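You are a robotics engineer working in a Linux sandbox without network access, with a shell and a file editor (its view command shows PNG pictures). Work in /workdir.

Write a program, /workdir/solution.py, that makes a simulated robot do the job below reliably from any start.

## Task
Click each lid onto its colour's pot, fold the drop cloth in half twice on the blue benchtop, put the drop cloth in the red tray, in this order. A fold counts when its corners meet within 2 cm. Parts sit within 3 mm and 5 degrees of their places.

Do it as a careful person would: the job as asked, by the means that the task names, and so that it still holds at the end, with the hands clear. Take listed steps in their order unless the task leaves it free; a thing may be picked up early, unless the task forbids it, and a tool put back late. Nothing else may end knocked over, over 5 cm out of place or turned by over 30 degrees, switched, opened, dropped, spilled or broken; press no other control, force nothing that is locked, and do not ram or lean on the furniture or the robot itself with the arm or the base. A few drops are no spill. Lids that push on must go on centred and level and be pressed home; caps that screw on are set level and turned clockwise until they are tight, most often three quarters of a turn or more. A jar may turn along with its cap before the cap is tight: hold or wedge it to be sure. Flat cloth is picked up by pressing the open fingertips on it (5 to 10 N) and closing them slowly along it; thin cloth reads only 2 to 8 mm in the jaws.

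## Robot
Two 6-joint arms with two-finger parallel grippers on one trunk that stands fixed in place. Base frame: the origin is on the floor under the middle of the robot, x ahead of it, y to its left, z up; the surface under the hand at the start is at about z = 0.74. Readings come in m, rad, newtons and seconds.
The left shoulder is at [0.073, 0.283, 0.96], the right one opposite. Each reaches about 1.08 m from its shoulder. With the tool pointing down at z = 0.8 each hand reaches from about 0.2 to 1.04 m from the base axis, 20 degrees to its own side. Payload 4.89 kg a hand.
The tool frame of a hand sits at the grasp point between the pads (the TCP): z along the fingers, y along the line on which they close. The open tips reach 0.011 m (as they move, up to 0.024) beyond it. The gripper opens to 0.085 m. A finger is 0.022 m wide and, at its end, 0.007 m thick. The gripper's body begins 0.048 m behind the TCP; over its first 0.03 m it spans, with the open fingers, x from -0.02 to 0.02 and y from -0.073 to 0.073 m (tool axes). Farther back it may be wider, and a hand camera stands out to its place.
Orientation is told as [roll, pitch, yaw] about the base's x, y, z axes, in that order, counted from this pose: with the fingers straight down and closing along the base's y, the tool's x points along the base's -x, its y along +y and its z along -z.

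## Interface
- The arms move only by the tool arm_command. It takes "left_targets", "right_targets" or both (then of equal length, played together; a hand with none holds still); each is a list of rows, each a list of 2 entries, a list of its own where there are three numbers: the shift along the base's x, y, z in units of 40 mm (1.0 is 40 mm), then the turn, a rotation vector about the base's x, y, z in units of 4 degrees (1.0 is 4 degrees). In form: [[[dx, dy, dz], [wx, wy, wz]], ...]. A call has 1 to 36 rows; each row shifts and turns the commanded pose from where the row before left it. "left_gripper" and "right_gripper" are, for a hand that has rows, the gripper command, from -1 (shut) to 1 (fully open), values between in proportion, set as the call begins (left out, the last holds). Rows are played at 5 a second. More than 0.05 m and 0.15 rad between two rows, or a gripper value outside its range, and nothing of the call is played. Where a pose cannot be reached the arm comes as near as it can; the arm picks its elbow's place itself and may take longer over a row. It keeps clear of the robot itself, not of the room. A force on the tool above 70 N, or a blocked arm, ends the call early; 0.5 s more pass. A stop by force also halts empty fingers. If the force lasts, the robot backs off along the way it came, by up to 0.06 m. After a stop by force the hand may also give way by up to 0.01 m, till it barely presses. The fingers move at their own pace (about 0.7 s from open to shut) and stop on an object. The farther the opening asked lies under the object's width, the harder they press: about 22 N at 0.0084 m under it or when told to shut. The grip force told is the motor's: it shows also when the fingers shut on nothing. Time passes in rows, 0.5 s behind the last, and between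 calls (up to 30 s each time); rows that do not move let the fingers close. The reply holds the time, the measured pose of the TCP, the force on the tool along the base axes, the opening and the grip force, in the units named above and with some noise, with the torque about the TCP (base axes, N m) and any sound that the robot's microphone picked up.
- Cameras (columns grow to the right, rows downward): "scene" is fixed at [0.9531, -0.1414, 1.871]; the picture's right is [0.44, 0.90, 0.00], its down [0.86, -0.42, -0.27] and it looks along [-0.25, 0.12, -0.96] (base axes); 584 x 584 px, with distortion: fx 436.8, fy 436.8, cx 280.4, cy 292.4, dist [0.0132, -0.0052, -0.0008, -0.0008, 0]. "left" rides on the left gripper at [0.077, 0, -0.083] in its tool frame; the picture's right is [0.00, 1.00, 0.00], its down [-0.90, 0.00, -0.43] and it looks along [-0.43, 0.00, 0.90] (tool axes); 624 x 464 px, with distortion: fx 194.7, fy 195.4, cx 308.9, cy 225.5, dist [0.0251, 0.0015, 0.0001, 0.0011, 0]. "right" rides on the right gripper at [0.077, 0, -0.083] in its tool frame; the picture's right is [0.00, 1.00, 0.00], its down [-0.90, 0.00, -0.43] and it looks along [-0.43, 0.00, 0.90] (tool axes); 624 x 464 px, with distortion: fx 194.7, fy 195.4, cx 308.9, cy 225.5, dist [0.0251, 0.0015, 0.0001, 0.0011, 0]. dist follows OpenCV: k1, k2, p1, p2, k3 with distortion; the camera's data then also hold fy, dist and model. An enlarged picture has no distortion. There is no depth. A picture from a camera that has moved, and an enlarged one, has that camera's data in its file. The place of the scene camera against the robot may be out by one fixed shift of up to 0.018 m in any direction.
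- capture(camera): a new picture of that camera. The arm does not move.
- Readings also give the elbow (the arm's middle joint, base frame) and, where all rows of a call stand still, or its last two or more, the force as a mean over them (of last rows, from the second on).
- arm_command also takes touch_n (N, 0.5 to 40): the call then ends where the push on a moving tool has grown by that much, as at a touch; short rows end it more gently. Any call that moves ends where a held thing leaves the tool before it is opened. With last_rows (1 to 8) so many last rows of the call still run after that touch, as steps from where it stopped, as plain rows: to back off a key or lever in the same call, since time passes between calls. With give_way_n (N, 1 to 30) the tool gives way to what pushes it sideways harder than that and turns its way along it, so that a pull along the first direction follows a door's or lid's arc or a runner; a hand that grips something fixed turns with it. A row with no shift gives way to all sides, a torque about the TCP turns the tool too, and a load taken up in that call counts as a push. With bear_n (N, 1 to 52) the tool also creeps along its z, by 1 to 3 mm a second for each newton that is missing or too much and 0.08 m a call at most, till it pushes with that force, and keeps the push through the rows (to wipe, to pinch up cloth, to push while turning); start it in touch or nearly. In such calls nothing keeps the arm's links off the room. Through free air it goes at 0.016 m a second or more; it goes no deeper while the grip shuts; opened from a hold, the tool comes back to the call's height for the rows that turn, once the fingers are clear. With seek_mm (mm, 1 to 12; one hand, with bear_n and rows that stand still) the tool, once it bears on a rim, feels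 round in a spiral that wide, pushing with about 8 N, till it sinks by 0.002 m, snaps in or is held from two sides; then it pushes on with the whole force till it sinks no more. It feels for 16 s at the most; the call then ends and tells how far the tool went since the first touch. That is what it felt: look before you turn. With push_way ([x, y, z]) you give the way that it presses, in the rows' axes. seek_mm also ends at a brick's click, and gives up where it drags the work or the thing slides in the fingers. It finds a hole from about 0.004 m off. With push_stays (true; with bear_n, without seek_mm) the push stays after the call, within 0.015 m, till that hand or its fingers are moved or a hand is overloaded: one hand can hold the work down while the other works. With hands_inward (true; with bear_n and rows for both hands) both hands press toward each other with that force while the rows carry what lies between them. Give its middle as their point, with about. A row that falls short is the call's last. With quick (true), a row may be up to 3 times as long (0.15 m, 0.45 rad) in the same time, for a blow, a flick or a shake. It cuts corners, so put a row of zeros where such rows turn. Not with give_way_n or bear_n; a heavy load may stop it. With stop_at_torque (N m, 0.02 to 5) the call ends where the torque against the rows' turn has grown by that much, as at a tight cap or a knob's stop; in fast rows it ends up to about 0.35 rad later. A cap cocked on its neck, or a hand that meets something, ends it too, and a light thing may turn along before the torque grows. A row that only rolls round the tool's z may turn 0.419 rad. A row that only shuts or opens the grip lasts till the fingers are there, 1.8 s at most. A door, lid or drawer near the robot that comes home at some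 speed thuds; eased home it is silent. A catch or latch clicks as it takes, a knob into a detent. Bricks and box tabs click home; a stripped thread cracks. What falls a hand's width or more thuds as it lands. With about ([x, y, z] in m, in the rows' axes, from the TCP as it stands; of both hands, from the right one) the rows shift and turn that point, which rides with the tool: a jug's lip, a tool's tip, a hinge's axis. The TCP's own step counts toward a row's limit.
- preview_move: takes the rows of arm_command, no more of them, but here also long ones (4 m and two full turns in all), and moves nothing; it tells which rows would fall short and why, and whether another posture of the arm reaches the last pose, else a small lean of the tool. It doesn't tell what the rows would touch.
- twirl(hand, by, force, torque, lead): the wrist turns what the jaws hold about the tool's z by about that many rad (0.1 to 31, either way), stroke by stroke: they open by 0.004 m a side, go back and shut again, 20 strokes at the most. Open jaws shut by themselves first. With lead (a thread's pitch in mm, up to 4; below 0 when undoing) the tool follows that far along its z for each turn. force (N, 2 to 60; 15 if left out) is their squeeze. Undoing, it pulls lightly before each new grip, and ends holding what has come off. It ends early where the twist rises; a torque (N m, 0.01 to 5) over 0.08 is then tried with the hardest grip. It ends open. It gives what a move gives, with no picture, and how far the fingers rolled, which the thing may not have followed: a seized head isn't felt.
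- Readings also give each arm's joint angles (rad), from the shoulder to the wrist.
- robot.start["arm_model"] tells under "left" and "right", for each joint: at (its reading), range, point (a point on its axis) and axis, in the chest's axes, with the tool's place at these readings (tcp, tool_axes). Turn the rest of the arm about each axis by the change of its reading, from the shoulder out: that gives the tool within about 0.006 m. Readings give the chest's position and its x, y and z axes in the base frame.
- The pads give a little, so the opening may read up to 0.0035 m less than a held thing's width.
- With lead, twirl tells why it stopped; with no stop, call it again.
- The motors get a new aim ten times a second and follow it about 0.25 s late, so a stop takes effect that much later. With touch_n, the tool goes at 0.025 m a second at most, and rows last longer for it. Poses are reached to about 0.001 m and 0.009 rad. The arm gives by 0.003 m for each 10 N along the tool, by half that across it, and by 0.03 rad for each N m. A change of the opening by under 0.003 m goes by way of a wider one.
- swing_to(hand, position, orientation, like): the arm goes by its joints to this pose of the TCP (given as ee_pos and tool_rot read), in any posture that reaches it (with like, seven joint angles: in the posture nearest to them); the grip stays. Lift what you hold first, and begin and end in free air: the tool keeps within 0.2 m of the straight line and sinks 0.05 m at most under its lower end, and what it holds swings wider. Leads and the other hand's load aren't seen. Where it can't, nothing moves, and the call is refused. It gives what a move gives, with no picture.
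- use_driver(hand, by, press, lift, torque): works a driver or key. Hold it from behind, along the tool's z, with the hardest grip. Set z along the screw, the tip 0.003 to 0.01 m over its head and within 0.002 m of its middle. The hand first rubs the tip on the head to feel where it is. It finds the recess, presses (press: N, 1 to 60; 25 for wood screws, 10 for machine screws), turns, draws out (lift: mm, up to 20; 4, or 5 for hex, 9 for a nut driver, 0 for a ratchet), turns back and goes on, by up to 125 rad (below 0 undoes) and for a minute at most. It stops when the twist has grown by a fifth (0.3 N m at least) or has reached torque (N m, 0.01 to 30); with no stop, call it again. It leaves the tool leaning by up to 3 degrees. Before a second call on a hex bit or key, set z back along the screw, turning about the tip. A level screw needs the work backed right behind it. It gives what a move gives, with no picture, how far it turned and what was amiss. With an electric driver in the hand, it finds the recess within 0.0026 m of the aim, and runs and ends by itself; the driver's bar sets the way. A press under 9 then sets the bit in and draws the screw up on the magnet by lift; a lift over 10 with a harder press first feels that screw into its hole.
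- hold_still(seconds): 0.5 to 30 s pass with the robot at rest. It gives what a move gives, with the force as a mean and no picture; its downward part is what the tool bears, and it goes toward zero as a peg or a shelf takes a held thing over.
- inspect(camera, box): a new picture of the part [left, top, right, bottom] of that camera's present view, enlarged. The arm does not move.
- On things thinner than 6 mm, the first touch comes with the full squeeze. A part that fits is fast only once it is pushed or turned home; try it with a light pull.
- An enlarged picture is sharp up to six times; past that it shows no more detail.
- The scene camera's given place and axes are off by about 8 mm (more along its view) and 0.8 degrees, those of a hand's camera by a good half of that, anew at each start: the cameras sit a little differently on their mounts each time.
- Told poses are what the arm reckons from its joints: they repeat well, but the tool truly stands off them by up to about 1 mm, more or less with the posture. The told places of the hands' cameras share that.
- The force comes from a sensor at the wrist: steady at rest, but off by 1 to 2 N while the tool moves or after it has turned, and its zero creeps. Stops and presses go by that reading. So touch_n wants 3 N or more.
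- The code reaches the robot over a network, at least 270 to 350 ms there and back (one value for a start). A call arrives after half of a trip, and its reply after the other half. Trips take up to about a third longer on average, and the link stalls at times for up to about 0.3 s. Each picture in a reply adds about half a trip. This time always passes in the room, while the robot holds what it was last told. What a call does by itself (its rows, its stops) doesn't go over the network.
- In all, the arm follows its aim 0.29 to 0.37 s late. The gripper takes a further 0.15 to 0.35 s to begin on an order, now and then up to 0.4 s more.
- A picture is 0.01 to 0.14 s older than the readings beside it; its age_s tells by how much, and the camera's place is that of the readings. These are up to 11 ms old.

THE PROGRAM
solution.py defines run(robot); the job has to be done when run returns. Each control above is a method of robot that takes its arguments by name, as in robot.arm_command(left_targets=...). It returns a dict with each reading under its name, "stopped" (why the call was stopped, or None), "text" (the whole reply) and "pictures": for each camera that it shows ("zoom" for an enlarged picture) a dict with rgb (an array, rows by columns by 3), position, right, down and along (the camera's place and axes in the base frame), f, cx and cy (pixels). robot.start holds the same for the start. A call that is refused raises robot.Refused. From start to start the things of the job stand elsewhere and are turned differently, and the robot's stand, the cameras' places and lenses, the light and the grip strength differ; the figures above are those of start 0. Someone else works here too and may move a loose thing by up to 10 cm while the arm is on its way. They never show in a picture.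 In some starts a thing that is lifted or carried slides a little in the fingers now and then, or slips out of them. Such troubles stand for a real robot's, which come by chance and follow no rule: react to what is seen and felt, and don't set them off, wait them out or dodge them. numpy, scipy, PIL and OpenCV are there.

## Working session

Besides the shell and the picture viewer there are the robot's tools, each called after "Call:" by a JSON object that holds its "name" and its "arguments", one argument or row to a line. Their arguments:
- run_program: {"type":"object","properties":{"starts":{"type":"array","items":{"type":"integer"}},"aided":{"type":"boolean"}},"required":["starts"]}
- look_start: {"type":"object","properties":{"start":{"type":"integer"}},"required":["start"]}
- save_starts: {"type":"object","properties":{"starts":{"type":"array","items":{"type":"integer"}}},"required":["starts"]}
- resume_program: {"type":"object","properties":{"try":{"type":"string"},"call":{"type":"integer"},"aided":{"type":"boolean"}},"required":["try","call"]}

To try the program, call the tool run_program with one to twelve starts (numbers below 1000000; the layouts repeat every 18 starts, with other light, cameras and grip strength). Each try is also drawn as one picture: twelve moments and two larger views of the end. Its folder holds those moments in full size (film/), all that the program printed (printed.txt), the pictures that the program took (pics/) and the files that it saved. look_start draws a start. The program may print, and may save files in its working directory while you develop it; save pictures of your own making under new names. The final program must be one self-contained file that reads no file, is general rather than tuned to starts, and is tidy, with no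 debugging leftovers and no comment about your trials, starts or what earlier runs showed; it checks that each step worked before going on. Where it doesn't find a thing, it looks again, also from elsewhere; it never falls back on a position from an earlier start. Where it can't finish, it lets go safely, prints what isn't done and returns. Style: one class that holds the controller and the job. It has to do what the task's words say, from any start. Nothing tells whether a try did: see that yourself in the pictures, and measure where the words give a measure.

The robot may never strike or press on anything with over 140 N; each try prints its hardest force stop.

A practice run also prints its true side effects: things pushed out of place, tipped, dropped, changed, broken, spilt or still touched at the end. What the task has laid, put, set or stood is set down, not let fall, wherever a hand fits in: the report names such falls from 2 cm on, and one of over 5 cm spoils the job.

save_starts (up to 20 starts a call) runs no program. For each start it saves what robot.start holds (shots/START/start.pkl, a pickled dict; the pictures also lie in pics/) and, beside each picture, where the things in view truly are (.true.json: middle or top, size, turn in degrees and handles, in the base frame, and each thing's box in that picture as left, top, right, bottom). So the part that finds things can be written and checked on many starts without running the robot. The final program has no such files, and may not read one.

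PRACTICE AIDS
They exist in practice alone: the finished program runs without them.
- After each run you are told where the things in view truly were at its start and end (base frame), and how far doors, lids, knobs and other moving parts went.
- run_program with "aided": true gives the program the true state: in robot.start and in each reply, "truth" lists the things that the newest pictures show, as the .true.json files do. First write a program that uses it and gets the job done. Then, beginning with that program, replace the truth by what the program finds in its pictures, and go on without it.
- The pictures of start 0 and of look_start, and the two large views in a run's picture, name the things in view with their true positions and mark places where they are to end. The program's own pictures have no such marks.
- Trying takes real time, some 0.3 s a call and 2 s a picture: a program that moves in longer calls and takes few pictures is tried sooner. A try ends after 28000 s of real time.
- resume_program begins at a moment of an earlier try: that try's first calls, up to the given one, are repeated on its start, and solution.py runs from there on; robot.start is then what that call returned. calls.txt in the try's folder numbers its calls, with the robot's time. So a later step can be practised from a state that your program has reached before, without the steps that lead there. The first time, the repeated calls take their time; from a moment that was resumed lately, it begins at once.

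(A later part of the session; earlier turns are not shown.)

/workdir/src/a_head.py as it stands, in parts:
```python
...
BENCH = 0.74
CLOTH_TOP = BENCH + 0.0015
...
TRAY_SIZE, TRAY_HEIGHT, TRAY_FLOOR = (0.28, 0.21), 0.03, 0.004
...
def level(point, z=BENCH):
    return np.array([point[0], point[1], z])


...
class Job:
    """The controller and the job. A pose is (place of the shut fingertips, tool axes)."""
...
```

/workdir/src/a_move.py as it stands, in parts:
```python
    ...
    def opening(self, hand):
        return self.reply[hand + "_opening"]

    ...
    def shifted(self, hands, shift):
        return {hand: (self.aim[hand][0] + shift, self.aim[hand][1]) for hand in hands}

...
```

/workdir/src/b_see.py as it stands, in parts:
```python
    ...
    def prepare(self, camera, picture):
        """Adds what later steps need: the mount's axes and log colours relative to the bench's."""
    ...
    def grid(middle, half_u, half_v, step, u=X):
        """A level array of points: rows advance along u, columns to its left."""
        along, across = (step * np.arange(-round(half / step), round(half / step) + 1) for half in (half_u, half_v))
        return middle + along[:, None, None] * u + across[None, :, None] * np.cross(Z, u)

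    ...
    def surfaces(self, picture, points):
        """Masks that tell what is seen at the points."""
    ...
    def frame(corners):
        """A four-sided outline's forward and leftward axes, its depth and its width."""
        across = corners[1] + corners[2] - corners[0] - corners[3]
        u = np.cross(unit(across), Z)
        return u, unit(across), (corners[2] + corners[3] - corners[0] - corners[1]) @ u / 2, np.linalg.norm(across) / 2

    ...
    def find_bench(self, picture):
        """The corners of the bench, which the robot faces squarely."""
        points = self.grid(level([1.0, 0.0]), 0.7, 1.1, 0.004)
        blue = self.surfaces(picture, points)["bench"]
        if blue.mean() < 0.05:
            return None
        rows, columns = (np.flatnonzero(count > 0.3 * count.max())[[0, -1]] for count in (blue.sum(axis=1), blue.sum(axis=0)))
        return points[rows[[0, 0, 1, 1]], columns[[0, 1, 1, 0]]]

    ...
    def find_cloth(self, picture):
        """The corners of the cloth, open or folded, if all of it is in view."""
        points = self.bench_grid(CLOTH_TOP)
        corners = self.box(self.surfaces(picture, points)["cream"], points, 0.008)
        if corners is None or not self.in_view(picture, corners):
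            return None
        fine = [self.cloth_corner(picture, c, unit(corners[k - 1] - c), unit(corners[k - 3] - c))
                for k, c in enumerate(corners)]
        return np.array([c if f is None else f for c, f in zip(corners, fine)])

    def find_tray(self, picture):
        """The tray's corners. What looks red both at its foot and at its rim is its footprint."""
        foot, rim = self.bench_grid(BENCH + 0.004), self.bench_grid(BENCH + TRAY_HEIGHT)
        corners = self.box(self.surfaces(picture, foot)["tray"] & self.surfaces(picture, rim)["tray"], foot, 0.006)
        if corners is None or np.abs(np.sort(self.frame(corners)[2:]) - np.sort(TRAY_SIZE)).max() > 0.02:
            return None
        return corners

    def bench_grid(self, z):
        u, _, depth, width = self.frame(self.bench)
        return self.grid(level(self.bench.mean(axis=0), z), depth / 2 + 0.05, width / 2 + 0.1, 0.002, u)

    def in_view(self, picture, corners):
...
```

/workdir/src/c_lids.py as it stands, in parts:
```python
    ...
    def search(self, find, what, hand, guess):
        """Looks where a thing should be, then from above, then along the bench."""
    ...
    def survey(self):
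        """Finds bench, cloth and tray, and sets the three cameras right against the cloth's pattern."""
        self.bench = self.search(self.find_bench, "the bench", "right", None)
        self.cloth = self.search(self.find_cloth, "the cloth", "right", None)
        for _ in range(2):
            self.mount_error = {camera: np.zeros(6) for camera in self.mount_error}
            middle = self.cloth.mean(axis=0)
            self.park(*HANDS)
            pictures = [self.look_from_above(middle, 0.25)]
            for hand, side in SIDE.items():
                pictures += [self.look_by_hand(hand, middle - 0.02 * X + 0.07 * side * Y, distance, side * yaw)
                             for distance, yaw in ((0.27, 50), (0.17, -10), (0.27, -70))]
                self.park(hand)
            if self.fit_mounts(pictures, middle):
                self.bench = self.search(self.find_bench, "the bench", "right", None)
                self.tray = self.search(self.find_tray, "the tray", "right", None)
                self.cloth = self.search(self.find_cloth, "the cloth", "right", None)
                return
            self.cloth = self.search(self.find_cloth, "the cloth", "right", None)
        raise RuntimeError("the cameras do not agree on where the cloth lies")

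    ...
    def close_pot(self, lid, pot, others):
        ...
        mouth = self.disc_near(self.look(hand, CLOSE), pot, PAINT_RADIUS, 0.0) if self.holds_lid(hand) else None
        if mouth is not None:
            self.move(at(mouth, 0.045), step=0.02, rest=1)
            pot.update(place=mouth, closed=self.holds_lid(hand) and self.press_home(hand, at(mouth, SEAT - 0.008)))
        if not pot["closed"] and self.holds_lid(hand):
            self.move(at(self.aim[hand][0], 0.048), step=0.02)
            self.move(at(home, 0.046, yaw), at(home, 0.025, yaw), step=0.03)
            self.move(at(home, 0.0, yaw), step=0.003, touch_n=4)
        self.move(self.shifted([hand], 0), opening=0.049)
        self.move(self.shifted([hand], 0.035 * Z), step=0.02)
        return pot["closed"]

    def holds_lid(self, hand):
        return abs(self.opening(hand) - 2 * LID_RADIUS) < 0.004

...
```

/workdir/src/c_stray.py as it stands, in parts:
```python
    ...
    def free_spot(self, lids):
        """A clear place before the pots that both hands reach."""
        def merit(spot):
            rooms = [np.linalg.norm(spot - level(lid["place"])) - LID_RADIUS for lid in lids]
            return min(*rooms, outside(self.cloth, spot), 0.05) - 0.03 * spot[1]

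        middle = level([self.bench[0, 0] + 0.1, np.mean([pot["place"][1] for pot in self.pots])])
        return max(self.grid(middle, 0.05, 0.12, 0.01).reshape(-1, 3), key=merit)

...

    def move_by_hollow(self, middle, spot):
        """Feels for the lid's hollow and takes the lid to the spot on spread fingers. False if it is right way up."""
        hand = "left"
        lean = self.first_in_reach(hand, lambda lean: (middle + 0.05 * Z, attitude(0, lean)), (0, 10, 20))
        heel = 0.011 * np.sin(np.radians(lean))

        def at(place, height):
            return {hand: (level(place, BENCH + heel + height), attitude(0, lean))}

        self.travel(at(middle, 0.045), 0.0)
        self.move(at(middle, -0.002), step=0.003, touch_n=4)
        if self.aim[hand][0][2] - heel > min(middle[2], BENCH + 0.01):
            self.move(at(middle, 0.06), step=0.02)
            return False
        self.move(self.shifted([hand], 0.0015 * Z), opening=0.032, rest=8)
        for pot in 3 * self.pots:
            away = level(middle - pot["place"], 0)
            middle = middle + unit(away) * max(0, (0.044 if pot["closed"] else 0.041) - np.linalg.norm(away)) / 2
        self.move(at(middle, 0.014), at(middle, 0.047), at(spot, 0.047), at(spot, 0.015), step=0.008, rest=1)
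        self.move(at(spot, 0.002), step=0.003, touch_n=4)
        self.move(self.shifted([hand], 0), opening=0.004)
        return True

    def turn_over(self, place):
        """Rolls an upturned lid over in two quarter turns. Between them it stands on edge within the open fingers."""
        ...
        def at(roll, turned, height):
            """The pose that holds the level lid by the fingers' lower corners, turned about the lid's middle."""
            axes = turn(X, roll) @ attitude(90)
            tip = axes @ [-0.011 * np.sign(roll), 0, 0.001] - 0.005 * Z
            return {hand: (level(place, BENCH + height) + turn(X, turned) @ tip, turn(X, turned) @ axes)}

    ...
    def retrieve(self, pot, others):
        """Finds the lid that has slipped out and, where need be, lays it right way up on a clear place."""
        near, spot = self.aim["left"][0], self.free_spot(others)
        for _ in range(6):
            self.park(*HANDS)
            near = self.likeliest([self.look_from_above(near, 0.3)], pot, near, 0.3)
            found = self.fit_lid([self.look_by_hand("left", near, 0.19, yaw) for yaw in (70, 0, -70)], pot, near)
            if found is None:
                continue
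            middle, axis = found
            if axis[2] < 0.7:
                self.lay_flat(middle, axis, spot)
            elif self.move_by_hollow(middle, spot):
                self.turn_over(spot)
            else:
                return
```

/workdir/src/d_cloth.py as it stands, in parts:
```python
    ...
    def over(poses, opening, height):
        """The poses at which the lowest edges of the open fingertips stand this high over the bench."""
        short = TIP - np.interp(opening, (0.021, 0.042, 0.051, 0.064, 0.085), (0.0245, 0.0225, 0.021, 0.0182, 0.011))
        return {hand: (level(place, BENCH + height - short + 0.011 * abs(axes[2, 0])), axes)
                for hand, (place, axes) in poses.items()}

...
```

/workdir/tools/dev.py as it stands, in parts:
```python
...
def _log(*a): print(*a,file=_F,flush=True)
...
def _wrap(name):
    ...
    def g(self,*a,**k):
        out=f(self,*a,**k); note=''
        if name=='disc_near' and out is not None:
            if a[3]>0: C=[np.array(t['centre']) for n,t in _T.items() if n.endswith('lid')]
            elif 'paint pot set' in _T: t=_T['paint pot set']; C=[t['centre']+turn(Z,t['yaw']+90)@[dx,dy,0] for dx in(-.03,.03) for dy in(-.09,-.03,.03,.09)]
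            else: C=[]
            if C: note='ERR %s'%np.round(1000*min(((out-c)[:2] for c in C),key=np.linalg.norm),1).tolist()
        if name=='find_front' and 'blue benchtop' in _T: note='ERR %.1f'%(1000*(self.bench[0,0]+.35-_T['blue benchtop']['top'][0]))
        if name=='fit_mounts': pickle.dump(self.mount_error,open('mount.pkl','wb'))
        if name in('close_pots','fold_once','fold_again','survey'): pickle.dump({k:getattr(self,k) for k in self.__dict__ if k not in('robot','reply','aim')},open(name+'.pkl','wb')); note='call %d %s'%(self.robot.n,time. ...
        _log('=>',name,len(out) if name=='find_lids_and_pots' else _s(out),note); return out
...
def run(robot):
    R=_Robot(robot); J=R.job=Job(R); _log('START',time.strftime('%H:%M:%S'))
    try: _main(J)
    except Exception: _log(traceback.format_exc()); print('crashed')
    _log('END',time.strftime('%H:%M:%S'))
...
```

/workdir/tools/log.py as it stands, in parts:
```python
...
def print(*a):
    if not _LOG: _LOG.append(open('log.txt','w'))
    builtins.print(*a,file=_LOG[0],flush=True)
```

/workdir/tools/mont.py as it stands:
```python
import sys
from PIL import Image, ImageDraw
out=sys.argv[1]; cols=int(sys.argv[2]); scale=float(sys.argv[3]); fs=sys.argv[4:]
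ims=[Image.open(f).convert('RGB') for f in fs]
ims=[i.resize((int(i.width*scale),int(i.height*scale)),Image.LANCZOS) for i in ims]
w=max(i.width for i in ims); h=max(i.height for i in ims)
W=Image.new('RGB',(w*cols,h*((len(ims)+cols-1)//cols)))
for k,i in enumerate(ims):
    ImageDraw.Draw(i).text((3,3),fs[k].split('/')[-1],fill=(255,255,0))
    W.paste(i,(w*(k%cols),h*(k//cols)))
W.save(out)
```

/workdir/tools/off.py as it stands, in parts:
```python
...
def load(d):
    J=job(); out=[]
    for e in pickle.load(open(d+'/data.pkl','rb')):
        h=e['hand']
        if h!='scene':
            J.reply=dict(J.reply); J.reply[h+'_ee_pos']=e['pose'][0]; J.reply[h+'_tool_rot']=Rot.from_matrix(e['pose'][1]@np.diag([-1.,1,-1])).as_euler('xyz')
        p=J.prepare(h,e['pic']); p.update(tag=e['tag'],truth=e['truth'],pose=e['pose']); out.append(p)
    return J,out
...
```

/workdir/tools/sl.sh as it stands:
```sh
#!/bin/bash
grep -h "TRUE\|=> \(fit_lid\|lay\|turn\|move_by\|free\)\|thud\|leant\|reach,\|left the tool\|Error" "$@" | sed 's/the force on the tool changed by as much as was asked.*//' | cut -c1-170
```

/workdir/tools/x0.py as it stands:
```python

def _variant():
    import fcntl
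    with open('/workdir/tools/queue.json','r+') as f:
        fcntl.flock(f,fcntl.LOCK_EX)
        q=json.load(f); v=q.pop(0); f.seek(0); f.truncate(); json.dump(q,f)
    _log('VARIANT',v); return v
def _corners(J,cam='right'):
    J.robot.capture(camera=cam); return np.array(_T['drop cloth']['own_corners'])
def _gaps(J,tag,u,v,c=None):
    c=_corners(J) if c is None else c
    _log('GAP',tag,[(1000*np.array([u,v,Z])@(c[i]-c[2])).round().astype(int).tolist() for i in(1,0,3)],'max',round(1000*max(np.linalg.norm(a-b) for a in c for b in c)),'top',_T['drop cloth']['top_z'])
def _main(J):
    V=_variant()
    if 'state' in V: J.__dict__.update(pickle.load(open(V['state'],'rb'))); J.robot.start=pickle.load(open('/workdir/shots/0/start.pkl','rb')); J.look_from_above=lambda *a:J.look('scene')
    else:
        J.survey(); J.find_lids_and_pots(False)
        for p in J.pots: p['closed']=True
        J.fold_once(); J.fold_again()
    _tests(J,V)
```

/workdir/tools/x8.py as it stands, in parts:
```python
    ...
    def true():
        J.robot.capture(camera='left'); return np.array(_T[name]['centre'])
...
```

Call:
{"name": "resume_program", "arguments": {
  "try": "047_start235",
  "call": 85,
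  "aided": true
}}

```text
start 235: the program ran to its end; ended at 449 s after 142 calls; force stops 0; side effects: none; picture: runs/065_start235/film.png
truly, at the start (base frame, m): red pot lid middle [0.741, 0.264, 0.746], turned 4.0 degrees; orange pot lid middle [0.611, 0.209, 0.746], turned -29.0 degrees; yellow pot lid middle [0.692, 0.331, 0.746], turned -31.0 degrees; green pot lid middle [0.667, 0.42, 0.746], turned -95.0 degrees; blue pot lid middle [0.74, 0.511, 0.746], turned -67.0 degrees; purple pot lid middle [0.765, 0.349, 0.746], turned -170.0 degrees; pink pot lid middle [0.822, 0.455, 0.746], turned 171.0 degrees; black pot lid middle [0.596, 0.325, 0.746], turned -121.0 degrees; drop cloth middle [0.79, -0.09, 0.741], its own corners [[0.638, 0.107, 0.741], [0.643, -0.29, 0.741], [0.94, -0.283, 0.741], [0.935, 0.105, 0.741]], 100% lying open; blue benchtop top [0.935, -0.05, 0.74], turned 0.0 degrees; cloth tray top [0.901, -0.447, 0.744], turned -88.0 degrees; paint pot set middle [0.865, 0.285, 0.758], turned -90.0 degrees
truly, at the end (base frame, m): red pot lid middle [0.835, 0.374, 0.774], turned 4.0 degrees; orange pot lid middle [0.621, 0.162, 0.746], turned 47.0 degrees; yellow pot lid middle [0.835, 0.254, 0.774], turned -30.0 degrees; green pot lid middle [0.667, 0.42, 0.746], turned -95.0 degrees; blue pot lid middle [0.74, 0.511, 0.746], turned -67.0 degrees; purple pot lid middle [0.828, 0.347, 0.766], turned -174.0 degrees; pink pot lid middle [0.692, 0.161, 0.746], turned -83.0 degrees; black pot lid middle [0.596, 0.325, 0.746], turned -121.0 degrees; drop cloth middle [0.79, -0.09, 0.741], its own corners [[0.638, 0.107, 0.741], [0.643, -0.29, 0.741], [0.94, -0.283, 0.741], [0.935, 0.105, 0.741]], 100% lying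 open; blue benchtop top [0.935, -0.05, 0.74], turned 0.0 degrees; cloth tray top [0.901, -0.447, 0.744], turned -88.0 degrees
orange [0.621, 0.162, 0.746] 0
pink [0.692, 0.161, 0.746] 0
```

Call:
{"name": "resume_program", "arguments": {
  "try": "047_start251",
  "call": 59,
  "aided": true
}}

```text
start 251: the program ran to its end; ended at 473 s after 171 calls; force stops 0; side effects: none; picture: runs/066_start251/film.png
truly, at the start (base frame, m): red pot lid middle [0.703, 0.392, 0.746], turned -44.0 degrees; orange pot lid middle [0.669, 0.252, 0.746], turned 4.0 degrees; yellow pot lid middle [0.617, 0.329, 0.746], turned 27.0 degrees; green pot lid middle [0.866, 0.49, 0.746], turned 170.0 degrees; blue pot lid middle [0.617, 0.458, 0.746], turned 9.0 degrees; purple pot lid middle [0.61, 0.232, 0.746], turned -93.0 degrees; pink pot lid middle [0.695, 0.148, 0.746], turned -22.0 degrees; black pot lid middle [0.688, 0.321, 0.746], turned 22.0 degrees; drop cloth middle [0.86, -0.08, 0.741], its own corners [[0.703, 0.113, 0.741], [0.718, -0.284, 0.741], [1.015, -0.269, 0.741], [1.0, 0.118, 0.741]], 100% lying open; blue benchtop top [0.935, -0.05, 0.74], turned 0.0 degrees; cloth tray top [0.788, -0.458, 0.744], turned -91.0 degrees; paint pot set middle [0.865, 0.285, 0.758], turned -90.0 degrees
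truly, at the end (base frame, m): red pot lid middle [0.625, 0.162, 0.746], turned 46.0 degrees; orange pot lid middle [0.726, 0.211, 0.746], turned -140.0 degrees; yellow pot lid middle [0.626, 0.362, 0.746], turned -93.0 degrees; green pot lid middle [0.866, 0.49, 0.746], turned 170.0 degrees; blue pot lid middle [0.617, 0.458, 0.746], turned 9.0 degrees; purple pot lid middle [0.61, 0.232, 0.746], turned -93.0 degrees; pink pot lid middle [0.695, 0.148, 0.746], turned -22.0 degrees; black pot lid middle [0.688, 0.321, 0.746], turned 22.0 degrees; drop cloth middle [0.86, -0.08, 0.741], its own corners [[0.703, 0.113, 0.741], [0.718, -0.284, 0.741], [1.015, -0.269, 0.741], [1.0, 0.118, 0.741]], 100% lying open; blue benchtop top [0.935, -0.05, 0.74], turned 0.0 degrees; cloth tray top [0.788, -0.458, 0.744], turned -91.0 degrees
red [0.625, 0.162, 0.746] 0
orange [0.726, 0.211, 0.746] 0
yellow [0.626, 0.362, 0.746] 0
```

```bash
cd /workdir && tools/sl.sh runs/06[456]*/log.txt | grep -v "turn_over None\|fit_lid \[" | head -70
```

```text
=> free_spot [0.702, 0.1777, 0.74] 
TRUE green [0.75, 0.328, 0.746] 180
=> move_by_hollow True 
TRUE green [0.702, 0.176, 0.746] 0
=> move_by_hollow False 
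=> free_spot [0.622, 0.1625, 0.74] 
TRUE orange [0.87, 0.186, 0.766] 117
=> lay_flat None 
TRUE orange [0.607, 0.181, 0.746] 180
=> move_by_hollow True 
TRUE orange [0.621, 0.162, 0.746] 0
=> move_by_hollow False 
=> free_spot [0.692, 0.1625, 0.74] 
TRUE pink [0.851, 0.291, 0.766] 120
=> lay_flat None 
TRUE pink [0.689, 0.151, 0.746] 180
=> move_by_hollow True 
TRUE pink [0.691, 0.161, 0.746] 0
=> move_by_hollow False 
=> free_spot [0.626, 0.1622, 0.74] 
TRUE red [0.871, 0.364, 0.767] 108
=> lay_flat None 
TRUE red [0.622, 0.156, 0.746] 180
=> move_by_hollow True 
TRUE red [0.625, 0.162, 0.746] 0
=> move_by_hollow False 
=> free_spot [0.726, 0.2122, 0.74] 
TRUE orange [0.769, 0.208, 0.746] 180
=> move_by_hollow True 
TRUE orange [0.726, 0.211, 0.746] 0
=> move_by_hollow False 
=> free_spot [0.626, 0.3622, 0.74] 
TRUE yellow [0.769, 0.279, 0.746] 180
=> move_by_hollow True 
TRUE yellow [0.626, 0.362, 0.746] 0
=> move_by_hollow False 
```

```bash
cd /workdir && grep -h "op 0.03[0-6]" runs/06[456]*/log.txt | awk '{printf "%s ",$NF}' ; python3 - <<'E'
p='src/c_stray.py'; s=open(p).read()
s=s.replace("self.bench[0, 0] + 0.1, np.mean","self.bench[0, 0] + 0.12, np.mean").replace("self.grid(middle, 0.05, 0.12, 0.01)","self.grid(middle, 0.04, 0.16, 0.01)")
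s=s.replace('''    def move_by_hollow(self, middle, spot):
        """Feels for the lid's hollow and takes the lid to the spot on spread fingers. False if it is right way up."""''','''    def turn_if_hollow(self, middle, spot):
        """Feels for the lid's hollow. If that is up, takes the lid to the spot on spread fingers and turns it over."""''')
s=s.replace('''        self.move(at(spot, 0.002), step=0.003, touch_n=4)
        self.move(self.shifted([hand], 0), opening=0.004)
        return True
''','''        arrived = self.opening(hand) > 0.033                # fingers that push outward read wider than asked
        self.move(at(spot, 0.002), step=0.003, touch_n=4)
        self.move(self.shifted([hand], 0), opening=0.004)
        if arrived:
            self.turn_over(spot)
        return True
''')
s=s.replace("        for pot in 3 * self.pots:\n","        for pot in 3 * self.pots:                           # edge away from the pots before lifting\n")
s=s.replace('''            elif self.move_by_hollow(middle, spot):
                self.turn_over(spot)
            else:
                return
''','''            elif not self.turn_if_hollow(middle, spot):
                return
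''')
open(p,'w').write(s)
p='src/c_lids.py'; s=open(p).read()
s=s.replace('''        self.move(self.shifted([hand], 0), opening=0.049)
        self.move(self.shifted([hand], 0.035 * Z), step=0.02)
        return pot["closed"]
''','''        slipped = not (pot["closed"] or self.holds_lid(hand))
        self.move(self.shifted([hand], 0), opening=0.049)
        self.move(self.shifted([hand], 0.035 * Z), step=0.02)
        if slipped:
            print("Looking again, since a lid slipped out of the fingers.")
            self.retrieve(pot, others)
        return pot["closed"]
''')
open(p,'w').write(s)
E
cat > tools/x9.py <<'E'

for _n in 'fit_lid lay_flat turn_over turn_if_hollow free_spot'.split(): _wrap(_n)
def _main(J):
    K.update(_variant()); mv=J.move; n=[0]
    def move(*w,**k):
        if len(w)==2 and k==dict(step=0.03,rest=1) and J.holds_lid('left'):
            n[0]+=1
            if str(n[0]) in K['drop']:
                t=K['drop'][str(n[0])]; a,b=w[0]['left'],w[1]['left']
                mv(w[0],{'left':(a[0]+t*(b[0]-a[0]),b[1])},step=.03)
                mv(J.shifted(['left'],0),opening=.046); mv(J.shifted(['left'],.01*Z)); mv(J.shifted(['left'],0),opening=.025)
                J.robot.capture(camera='left'); _log('TRUE drop',[(m,t['centre'],t.get('tilt',0)) for m,t in _T.items() if m.endswith('lid') and t.get('tilt',0)>5]); return False
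        return mv(*w,**k)
    J.move=move; J.run()
E
echo '[{"drop":{"3":0.7}},{"drop":{"6":0.75}},{"drop":{"2":0.4,"7":0.65}},{"drop":{"5":0.95}},{"drop":{"8":0.8}},{"drop":{"1":0.6,"4":0.85}}]' > tools/queue.json; ./mk tools/dev.py tools/x0.py tools/x9.py
```

```text
0.0339 0.0336 th 0.0341 0.0341 0.0345 0.0341 th 0.0341 0.0341 0.0345 0.0341 th 0.0338 0.0338 0.0331 0.0327 th 0.0334 0.0331 th 0.0331 0.0331 th 1137 solution.py
```

Call:
{"name": "run_program", "arguments": {
  "starts": [255,273,258,260,263,268],
  "aided": true
}}

```text
start 255: the program ran to its end; ended at 50 s after 27 calls; force stops 0; side effects: none; picture: runs/067_start255/film.png
truly, at the start (base frame, m): red pot lid middle [0.689, 0.402, 0.746], turned 82.0 degrees; orange pot lid middle [0.714, 0.278, 0.746], turned -178.0 degrees; yellow pot lid middle [0.73, 0.563, 0.746], turned 91.0 degrees; green pot lid middle [0.81, 0.42, 0.746], turned 16.0 degrees; blue pot lid middle [0.893, 0.595, 0.746], turned 149.0 degrees; purple pot lid middle [0.81, 0.294, 0.746], turned 0.0 degrees; pink pot lid middle [0.78, 0.498, 0.746], turned -158.0 degrees; black pot lid middle [0.658, 0.166, 0.746], turned 108.0 degrees; drop cloth middle [0.863, 0.008, 0.741], its own corners [[0.706, 0.201, 0.741], [0.721, -0.196, 0.741], [1.018, -0.181, 0.741], [1.003, 0.206, 0.741]], 100% lying open; blue benchtop top [0.985, 0.05, 0.74], turned 0.0 degrees; cloth tray top [0.959, -0.366, 0.744], turned -94.0 degrees
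truly, at the end (base frame, m): red pot lid middle [0.689, 0.402, 0.746], turned 82.0 degrees; orange pot lid middle [0.714, 0.278, 0.746], turned -178.0 degrees; yellow pot lid middle [0.73, 0.563, 0.746], turned 91.0 degrees; green pot lid middle [0.81, 0.42, 0.746], turned 16.0 degrees; blue pot lid middle [0.893, 0.595, 0.746], turned 149.0 degrees; purple pot lid middle [0.81, 0.294, 0.746], turned 0.0 degrees; pink pot lid middle [0.78, 0.498, 0.746], turned -158.0 degrees; black pot lid middle [0.658, 0.166, 0.746], turned 108.0 degrees; drop cloth middle [0.863, 0.008, 0.741], its own corners [[0.706, 0.201, 0.741], [0.721, -0.196, 0.741], [1.018, -0.181, 0.741], [1.003, 0.206, 0.741]], 100% lying open; blue benchtop top [0.985, 0.05, 0.74], turned 0.0 degrees; cloth tray top [0.959, -0.366, 0.744], turned -94.0 degrees
crashed

start 273: the program ran to its end; ended at 50 s after 27 calls; force stops 0; side effects: none; picture: runs/067_start273/film.png
truly, at the start (base frame, m): red pot lid middle [0.689, 0.402, 0.746], turned 82.0 degrees; orange pot lid middle [0.714, 0.278, 0.746], turned -178.0 degrees; yellow pot lid middle [0.73, 0.563, 0.746], turned 91.0 degrees; green pot lid middle [0.81, 0.42, 0.746], turned 16.0 degrees; blue pot lid middle [0.893, 0.595, 0.746], turned 149.0 degrees; purple pot lid middle [0.81, 0.294, 0.746], turned 0.0 degrees; pink pot lid middle [0.78, 0.498, 0.746], turned -158.0 degrees; black pot lid middle [0.658, 0.166, 0.746], turned 108.0 degrees; drop cloth middle [0.863, 0.008, 0.741], its own corners [[0.706, 0.201, 0.741], [0.721, -0.196, 0.741], [1.018, -0.181, 0.741], [1.003, 0.206, 0.741]], 100% lying open; blue benchtop top [0.985, 0.05, 0.74], turned 0.0 degrees; cloth tray top [0.959, -0.366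, 0.744], turned -94.0 degrees
truly, at the end (base frame, m): red pot lid middle [0.689, 0.402, 0.746], turned 82.0 degrees; orange pot lid middle [0.714, 0.278, 0.746], turned -178.0 degrees; yellow pot lid middle [0.73, 0.563, 0.746], turned 91.0 degrees; green pot lid middle [0.81, 0.42, 0.746], turned 16.0 degrees; blue pot lid middle [0.893, 0.595, 0.746], turned 149.0 degrees; purple pot lid middle [0.81, 0.294, 0.746], turned 0.0 degrees; pink pot lid middle [0.78, 0.498, 0.746], turned -158.0 degrees; black pot lid middle [0.658, 0.166, 0.746], turned 108.0 degrees; drop cloth middle [0.863, 0.008, 0.741], its own corners [[0.706, 0.201, 0.741], [0.721, -0.196, 0.741], [1.018, -0.181, 0.741], [1.003, 0.206, 0.741]], 100% lying open; blue benchtop top [0.985, 0.05, 0.74], turned 0.0 degrees; cloth tray top [0.959, -0.366, 0.744], turned -94.0 degrees
crashed

start 258: the program ran to its end; ended at 48 s after 28 calls; force stops 0; side effects: none; picture: runs/067_start258/film.png
truly, at the start (base frame, m): red pot lid middle [0.958, 0.501, 0.746], turned -121.0 degrees; orange pot lid middle [0.794, 0.367, 0.746], turned 89.0 degrees; yellow pot lid middle [0.735, 0.36, 0.746], turned 92.0 degrees; green pot lid middle [0.788, 0.285, 0.746], turned -145.0 degrees; blue pot lid middle [0.789, 0.167, 0.746], turned 76.0 degrees; purple pot lid middle [0.708, 0.227, 0.746], turned -22.0 degrees; pink pot lid middle [0.785, 0.428, 0.746], turned -6.0 degrees; black pot lid middle [0.662, 0.347, 0.746], turned 48.0 degrees; drop cloth middle [0.903, -0.096, 0.741], its own corners [[0.735, 0.087, 0.741], [0.773, -0.308, 0.741], [1.069, -0.276, 0.741], [1.031, 0.11, 0.741]], 100% lying open; blue benchtop top [0.985, -0.05, 0.74], turned 0.0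 degrees; cloth tray top [0.873, -0.472, 0.744], turned -88.0 degrees; red tray middle [0.873, -0.472, 0.755], turned -88.0 degrees
truly, at the end (base frame, m): red pot lid middle [0.958, 0.501, 0.746], turned -121.0 degrees; orange pot lid middle [0.794, 0.367, 0.746], turned 89.0 degrees; yellow pot lid middle [0.735, 0.36, 0.746], turned 92.0 degrees; green pot lid middle [0.788, 0.285, 0.746], turned -145.0 degrees; blue pot lid middle [0.789, 0.167, 0.746], turned 76.0 degrees; purple pot lid middle [0.708, 0.227, 0.746], turned -22.0 degrees; pink pot lid middle [0.785, 0.428, 0.746], turned -6.0 degrees; black pot lid middle [0.662, 0.347, 0.746], turned 48.0 degrees; drop cloth middle [0.903, -0.096, 0.741], its own corners [[0.735, 0.087, 0.741], [0.773, -0.308, 0.741], [1.069, -0.276, 0.741], [1.031, 0.11, 0.741]], 100% lying open; blue benchtop top [0.985, -0.05, 0.74], turned 0.0 degrees; cloth tray top [0.873, -0.472, 0.744], turned -88.0 degrees
crashed

start 260: the program ran to its end; ended at 49 s after 27 calls; force stops 0; side effects: none; picture: runs/067_start260/film.png
truly, at the start (base frame, m): red pot lid middle [0.75, 0.335, 0.746], turned 8.0 degrees; orange pot lid middle [0.667, 0.346, 0.746], turned 110.0 degrees; yellow pot lid middle [0.639, 0.487, 0.746], turned -50.0 degrees; green pot lid middle [0.744, 0.454, 0.746], turned 30.0 degrees; blue pot lid middle [0.719, 0.536, 0.746], turned 115.0 degrees; purple pot lid middle [0.684, 0.255, 0.746], turned 57.0 degrees; pink pot lid middle [0.924, 0.596, 0.746], turned 174.0 degrees; black pot lid middle [0.599, 0.23, 0.746], turned 4.0 degrees; drop cloth middle [0.764, 0.006, 0.741], its own corners [[0.602, 0.194, 0.741], [0.628, -0.202, 0.741], [0.925, -0.178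, 0.741], [0.898, 0.208, 0.741]], 100% lying open; blue benchtop top [0.935, 0.05, 0.74], turned 0.0 degrees; cloth tray top [0.785, -0.374, 0.744], turned -104.0 degrees
truly, at the end (base frame, m): red pot lid middle [0.75, 0.335, 0.746], turned 8.0 degrees; orange pot lid middle [0.667, 0.346, 0.746], turned 110.0 degrees; yellow pot lid middle [0.639, 0.487, 0.746], turned -50.0 degrees; green pot lid middle [0.744, 0.454, 0.746], turned 30.0 degrees; blue pot lid middle [0.719, 0.536, 0.746], turned 115.0 degrees; purple pot lid middle [0.684, 0.255, 0.746], turned 57.0 degrees; pink pot lid middle [0.924, 0.596, 0.746], turned 174.0 degrees; black pot lid middle [0.599, 0.23, 0.746], turned 4.0 degrees; drop cloth middle [0.764, 0.006, 0.741], its own corners [[0.602, 0.194, 0.741], [0.628, -0.202, 0.741], [0.925, -0.178, 0.741], [0.898, 0.208, 0.741]], 100% lying open; blue benchtop top [0.935, 0.05, 0.74], turned 0.0 degrees; cloth tray top [0.785, -0.374, 0.744], turned -104.0 degrees
crashed

start 263: the program ran to its end; ended at 48 s after 27 calls; force stops 0; side effects: none; picture: runs/067_start263/film.png
truly, at the start (base frame, m): red pot lid middle [0.76, 0.223, 0.746], turned 19.0 degrees; orange pot lid middle [0.807, 0.299, 0.746], turned -18.0 degrees; yellow pot lid middle [0.677, 0.225, 0.746], turned -80.0 degrees; green pot lid middle [0.687, 0.435, 0.746], turned -104.0 degrees; blue pot lid middle [0.664, 0.297, 0.746], turned -4.0 degrees; purple pot lid middle [0.744, 0.308, 0.746], turned -179.0 degrees; pink pot lid middle [0.785, 0.443, 0.746], turned -18.0 degrees; black pot lid middle [0.789, 0.529, 0.746], turned 45.0 degrees; drop cloth middle [0.85, -0.028, 0.741], its own corners [[0.687, 0.16, 0.741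], [0.715, -0.236, 0.741], [1.011, -0.212, 0.741], [0.984, 0.174, 0.741]], 100% lying open; blue benchtop top [0.985, 0.0, 0.74], turned 0.0 degrees; cloth tray top [0.845, -0.408, 0.744], turned -114.0 degrees; paint pot set middle [0.915, 0.335, 0.758], turned -90.0 degrees
truly, at the end (base frame, m): red pot lid middle [0.76, 0.223, 0.746], turned 19.0 degrees; orange pot lid middle [0.807, 0.299, 0.746], turned -18.0 degrees; yellow pot lid middle [0.677, 0.225, 0.746], turned -80.0 degrees; green pot lid middle [0.687, 0.435, 0.746], turned -104.0 degrees; blue pot lid middle [0.664, 0.297, 0.746], turned -4.0 degrees; purple pot lid middle [0.744, 0.308, 0.746], turned -179.0 degrees; pink pot lid middle [0.785, 0.443, 0.746], turned -18.0 degrees; black pot lid middle [0.789, 0.529, 0.746], turned 45.0 degrees; drop cloth middle [0.85, -0.028, 0.741], its own corners [[0.687, 0.16, 0.741], [0.715, -0.236, 0.741], [1.011, -0.212, 0.741], [0.984, 0.174, 0.741]], 100% lying open; blue benchtop top [0.985, 0.0, 0.74], turned 0.0 degrees; cloth tray top [0.845, -0.408, 0.744], turned -114.0 degrees
crashed

start 268: the program ran to its end; ended at 66 s after 41 calls; force stops 0; side effects: none; picture: runs/067_start268/film.png
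truly, at the start (base frame, m): red pot lid middle [0.755, 0.17, 0.746], turned 15.0 degrees; orange pot lid middle [0.613, 0.212, 0.746], turned -37.0 degrees; yellow pot lid middle [0.673, 0.071, 0.746], turned -12.0 degrees; green pot lid middle [0.853, 0.376, 0.746], turned 32.0 degrees; blue pot lid middle [0.65, 0.139, 0.746], turned -169.0 degrees; purple pot lid middle [0.747, 0.067, 0.746], turned 25.0 degrees; pink pot lid middle [0.677, 0.398, 0.746], turned 114.0 degrees; black pot lid middle [0.771, 0.346, 0.746], turned 65.0 degrees; drop cloth middle [0.784, -0.201, 0.741], its own corners [[0.62, -0.014, 0.741], [0.65, -0.41, 0.741], [0.946, -0.384, 0.741], [0.917, 0.002, 0.741]], 100% lying open; blue benchtop top [0.935, -0.15, 0.74], turned 0.0 degrees; cloth tray top [0.762, -0.546, 0.744], turned -91.0 degrees; paint pot set middle [0.865, 0.185, 0.758], turned -90.0 degrees; red tray middle [0.762, -0.546, 0.755], turned -91.0 degrees
truly, at the end (base frame, m): red pot lid middle [0.755, 0.17, 0.746], turned 15.0 degrees; orange pot lid middle [0.613, 0.212, 0.746], turned -37.0 degrees; yellow pot lid middle [0.673, 0.071, 0.746], turned -12.0 degrees; green pot lid middle [0.853, 0.376, 0.746], turned 32.0 degrees; blue pot lid middle [0.65, 0.139, 0.746], turned -169.0 degrees; purple pot lid middle [0.747, 0.067, 0.746], turned 25.0 degrees; pink pot lid middle [0.677, 0.398, 0.746], turned 114.0 degrees; black pot lid middle [0.771, 0.346, 0.746], turned 65.0 degrees; drop cloth middle [0.784, -0.201, 0.741], its own corners [[0.62, -0.014, 0.741], [0.65, -0.41, 0.741], [0.946, -0.384, 0.741], [0.917, 0.002, 0.741]], 100% lying open; blue benchtop top [0.935, -0.15, 0.74], turned 0.0 degrees; cloth tray top [0.762, -0.546, 0.744],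 turned -91.0 degrees; red tray middle [0.762, -0.546, 0.755], turned -91.0 degrees
Not done: click the lids on; fold the cloth; fold it a second time; put it in the tray. Reason: the tray is nowhere to be seen.
```

```bash
cd /workdir && for d in runs/067*; do echo $d; tools/sl.sh $d/log.txt | grep -v "turn_over None\|free_spot" | head -24; done; python3 tools/tr.py 067 | cut -c1-200
```

```text
runs/067_start255
AttributeError: Can't get local object '_main.<locals>.move'
runs/067_start258
AttributeError: Can't get local object '_main.<locals>.move'
runs/067_start260
AttributeError: Can't get local object '_main.<locals>.move'
runs/067_start263
AttributeError: Can't get local object '_main.<locals>.move'
runs/067_start268
runs/067_start273
AttributeError: Can't get local object '_main.<locals>.move'
067_start255 {drop:{2:0.4,7:0.65}} AttributeError: Can't get local object '_main.<locals>.move'
067_start258 {drop:{8:0.8}} AttributeError: Can't get local object '_main.<locals>.move'
067_start260 {drop:{3:0.7}} AttributeError: Can't get local object '_main.<locals>.move'
067_start263 {drop:{6:0.75}} AttributeError: Can't get local object '_main.<locals>.move'
067_start268 {drop:{1:0.6,4:0.85}} !find_tray !find_tray !find_tray !find_tray !find_tray
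067_start273 {drop:{5:0.95}} AttributeError: Can't get local object '_main.<locals>.move'
```

```bash
cd /workdir && grep "=>" runs/067_start268/log.txt | cut -c1-150; ls runs/067_start268/pics | tr '\n' ' '; ./py tools/mont.py /tmp/m.png 3 0.7 $(ls runs/067_start268/pics/*.png | tail -6)
```

```text
=> find_bench [[0.576, -0.504], [0.576, 0.536], [1.24, 0.536], [1.24, -0.504]] 
=> find_cloth [[0.6513, -0.4149], [0.6206, -0.0226], [0.9179, -0.0036], [0.95, -0.3888]] 
=> fit_mounts True 
=> find_bench [[0.572, -0.504], [0.572, 0.552], [1.244, 0.552], [1.244, -0.504]] 
=> find_tray None 
=> find_tray None 
=> find_tray None 
=> find_tray None 
=> find_tray None 
000_left.json 000_left.png 000_right.json 000_right.png 000_scene.json 000_scene.png 002_scene.json 002_scene.png 003_scene.json 003_scene.png 004_zoom.json 004_zoom.png 009_zoom.json 009_zoom.png 012_zoom.json 012_zoom.png 016_zoom.json 016_zoom.png 022_zoom.json 022_zoom.png 025_zoom.json 025_zoom.png 029_zoom.json 029_zoom.png 031_scene.json 031_scene.png 032_scene.json 032_scene.png 035_zoom.json 035_zoom.png 039_zoom.json 039_zoom.png 042_zoom.json 042_zoom.png 047_zoom.json 047_zoom.png 
```

View /tmp/m.png

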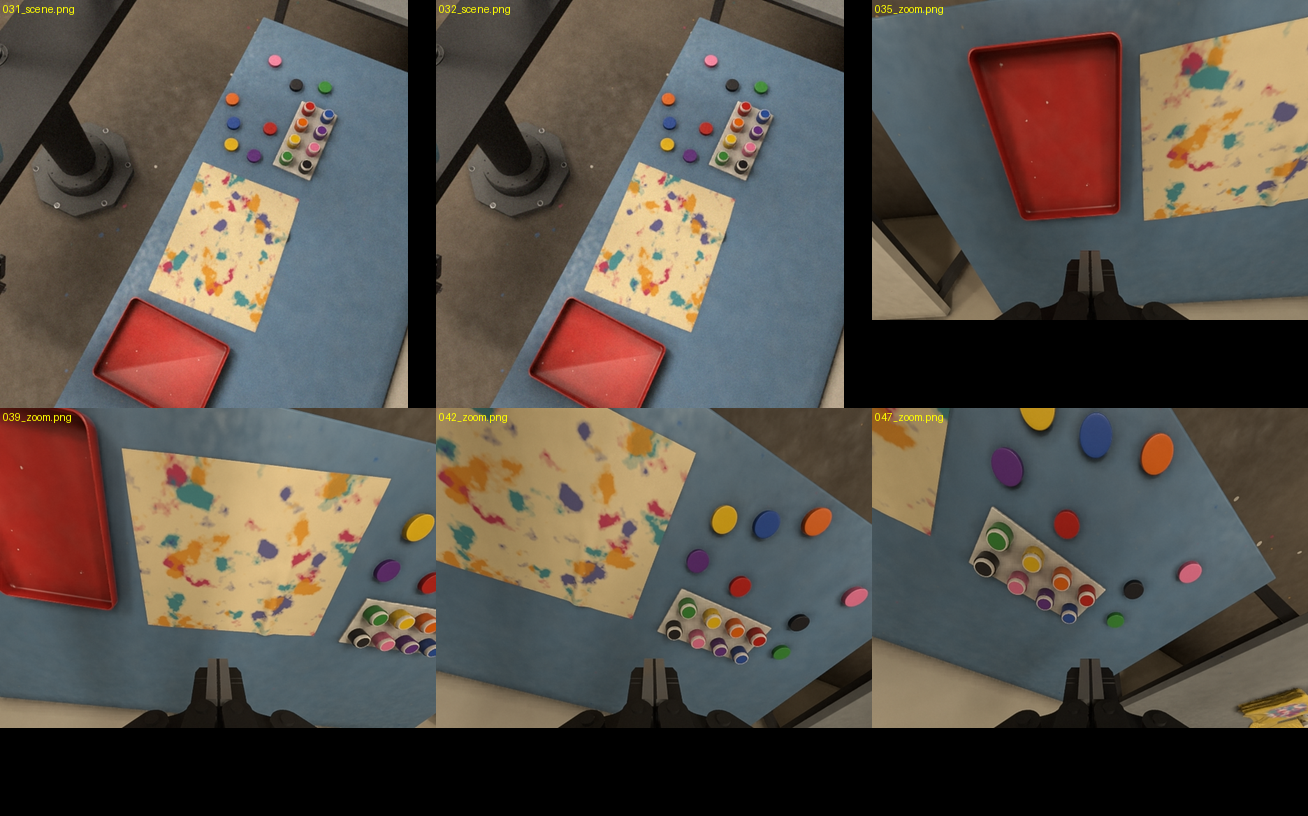

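Call:
{"name": "save_starts", "arguments": {
  "starts": [300,301,302,303,304,305,306,307,308,309,310,311,312,313,314,315,316,317,318,319]
}}

```text
shots/300: start.pkl, pics/000_scene.true.json, pics/000_right.true.json, pics/000_left.true.json
shots/301: start.pkl, pics/000_scene.true.json, pics/000_right.true.json, pics/000_left.true.json
shots/302: start.pkl, pics/000_scene.true.json, pics/000_right.true.json, pics/000_left.true.json
shots/303: start.pkl, pics/000_scene.true.json, pics/000_right.true.json, pics/000_left.true.json
shots/304: start.pkl, pics/000_scene.true.json, pics/000_right.true.json, pics/000_left.true.json
shots/305: start.pkl, pics/000_scene.true.json, pics/000_right.true.json, pics/000_left.true.json
shots/306: start.pkl, pics/000_scene.true.json, pics/000_right.true.json, pics/000_left.true.json
shots/307: start.pkl, pics/000_scene.true.json, pics/000_right.true.json, pics/000_left.true.json
shots/308: start.pkl, pics/000_scene.true.json, pics/000_right.true.json, pics/000_left.true.json
shots/309: start.pkl, pics/000_scene.true.json, pics/000_right.true.json, pics/000_left.true.json
shots/310: start.pkl, pics/000_scene.true.json, pics/000_right.true.json, pics/000_left.true.json
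shots/311: start.pkl, pics/000_scene.true.json, pics/000_right.true.json, pics/000_left.true.json
shots/312: start.pkl, pics/000_scene.true.json, pics/000_right.true.json, pics/000_left.true.json
shots/313: start.pkl, pics/000_scene.true.json, pics/000_right.true.json, pics/000_left.true.json
shots/314: start.pkl, pics/000_scene.true.json, pics/000_right.true.json, pics/000_left.true.json
shots/315: start.pkl, pics/000_scene.true.json, pics/000_right.true.json, pics/000_left.true.json
shots/316: start.pkl, pics/000_scene.true.json, pics/000_right.true.json, pics/000_left.true.json
shots/317: start.pkl, pics/000_scene.true.json, pics/000_right.true.json, pics/000_left.true.json
shots/318: start.pkl, pics/000_scene.true.json, pics/000_right.true.json, pics/000_left.true.json
shots/319: start.pkl, pics/000_scene.true.json, pics/000_right.true.json, pics/000_left.true.json
```

```bash
cd /workdir && ls shots | wc -l; python3 - <<'E'
p='src/b_see.py'; s=open(p).read()
s=s.replace('''        foot, rim = self.bench_grid(BENCH + 0.004), self.bench_grid(BENCH + TRAY_HEIGHT)
''','''        foot, rim = self.bench_grid(BENCH + 0.004, 0.35), self.bench_grid(BENCH + TRAY_HEIGHT, 0.35)
''')
s=s.replace("points = self.bench_grid(CLOTH_TOP)","points = self.bench_grid(CLOTH_TOP, 0.1)")
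s=s.replace('''    def bench_grid(self, z):
        u, _, depth, width = self.frame(self.bench)
        return self.grid(level(self.bench.mean(axis=0), z), depth / 2 + 0.05, width / 2 + 0.1, 0.002, u)
''','''    def bench_grid(self, z, beyond_ends):
        u, _, depth, width = self.frame(self.bench)
        return self.grid(level(self.bench.mean(axis=0), z), depth / 2 + 0.05, width / 2 + beyond_ends, 0.002, u)
''')
s=s.replace('''        """The corners of the bench, which the robot faces squarely."""''','''        """The corners of as much as is in view of the bench, which the robot faces squarely."""''')
open(p,'w').write(s)
p='src/c_lids.py'; s=open(p).read()
s=s.replace('''                self.tray = self.search(self.find_tray, "the tray", "right", None)
''','''                self.tray = self.search(self.find_tray, "the tray", "right", None)
                self.bench[[0, 3], 1] = min(self.bench[0, 1], *self.tray[:, 1])
''')
open(p,'w').write(s)
E
cat > tools/bt.py <<'E'
import sys,glob,pickle,json,numpy as np,cv2,re
from PIL import Image
G={}; exec(''.join(open(p).read() for p in sorted(glob.glob('/workdir/src/[a-z]_*.py'))),G); globals().update(G)
class R: pass
rows=[]
for d in sorted(glob.glob('/workdir/shots/*/start.pkl')):
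    r=R(); r.start=pickle.load(open(d,'rb')); J=Job(r); s=int(d.split('/')[-2])
    p=J.prepare('scene',r.start['pictures']['scene']); J.bench=J.find_bench(p)
    T={}
    for f in glob.glob(d[:-9]+'pics/*.true.json'):
        t=json.load(open(f)); T.update({x['name']:x for x in (t if isinstance(t,list) else t['things'])})
    b=T['blue benchtop']['top']; cl=np.array(T['drop cloth']['own_corners'])
    foot,rim=J.bench_grid(BENCH+.004,.35),J.bench_grid(BENCH+.03,.35)
    m=ndimage.binary_opening(J.surfaces(p,foot)['tray']&J.surfaces(p,rim)['tray'],np.ones((3,3))); off=(np.abs(foot[...,1]-b[1])>.72)
    sq=[J.bench[0]+part*(J.bench[1]-J.bench[0])+.24*X for part in(.8,.5)]
    lids=[x['centre'] for n,x in T.items() if n.endswith('lid')]
    cover=min(max(.28-np.abs((l-q)[:2]).max() for q in sq) for l in lids)
    rows.append((s,J.bench[0,0]-b[0]+.35,J.bench[2,0]-b[0]-.35,J.bench[0,1]-b[1]+.7,J.bench[1,1]-b[1]-.7,cl[:,1].min()-J.bench[0,1],(m&off).sum()*4e-6,cover))
A=np.array(rows); print(len(A))
for k,n in enumerate('front back right left clothmargin redoff lidcover'.split(),1): o=np.argsort(A[:,k]); print(n,[(int(A[i,0]),round(A[i,k],3)) for i in list(o[:3])+list(o[-3:])])
E
./py tools/bt.py | sed 's/np.float64//g'
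```

```text
38
38
front [(300, (-0.049)), (0, (-0.041)), (315, (-0.037)), (314, (0.007)), (6, (0.009)), (313, (0.011))]
back [(304, (-0.025)), (300, (-0.013)), (315, (-0.013)), (307, (0.035)), (6, (0.041)), (313, (0.047))]
right [(302, (-0.06)), (10, (-0.032)), (319, (-0.032)), (16, (0.106)), (11, (0.12)), (4, (0.126))]
left [(302, (-0.08)), (5, (-0.046)), (2, (-0.026)), (303, (0.026)), (300, (0.028)), (1, (0.33))]
clothmargin [(16, (0.334)), (11, (0.344)), (4, (0.344)), (2, (0.494)), (10, (0.502)), (302, (0.509))]
redoff [(0, (0.0)), (1, (0.0)), (10, (0.0)), (7, (0.0)), (8, (0.0)), (9, (0.0))]
lidcover [(307, (0.044)), (314, (0.047)), (1, (0.048)), (305, (0.094)), (2, (0.096)), (304, (0.099))]
```

```bash
cd /workdir && python3 - <<'E'
p='src/c_stray.py'; s=open(p).read()
s=s.replace('''        arrived = self.opening(hand) > 0.033                # fingers that push outward read wider than asked
''','').replace('''        if arrived:
            self.turn_over(spot)
''','''        self.turn_over(spot)
''')
open(p,'w').write(s)
p='tools/dev.py'; s=open(p).read()
s=s.replace("('robot','reply','aim')","('robot','reply','aim','move')")
open(p,'w').write(s)
E
echo '[{"drop":{"3":0.7}},{"drop":{"6":0.75}},{"drop":{"2":0.4,"7":0.65}},{"drop":{"5":0.95}},{"drop":{"8":0.8}},{"drop":{"1":0.6,"4":0.85}}]' > tools/queue.json; ./mk tools/dev.py tools/x0.py tools/x9.py
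```

```text
1136 solution.py
```

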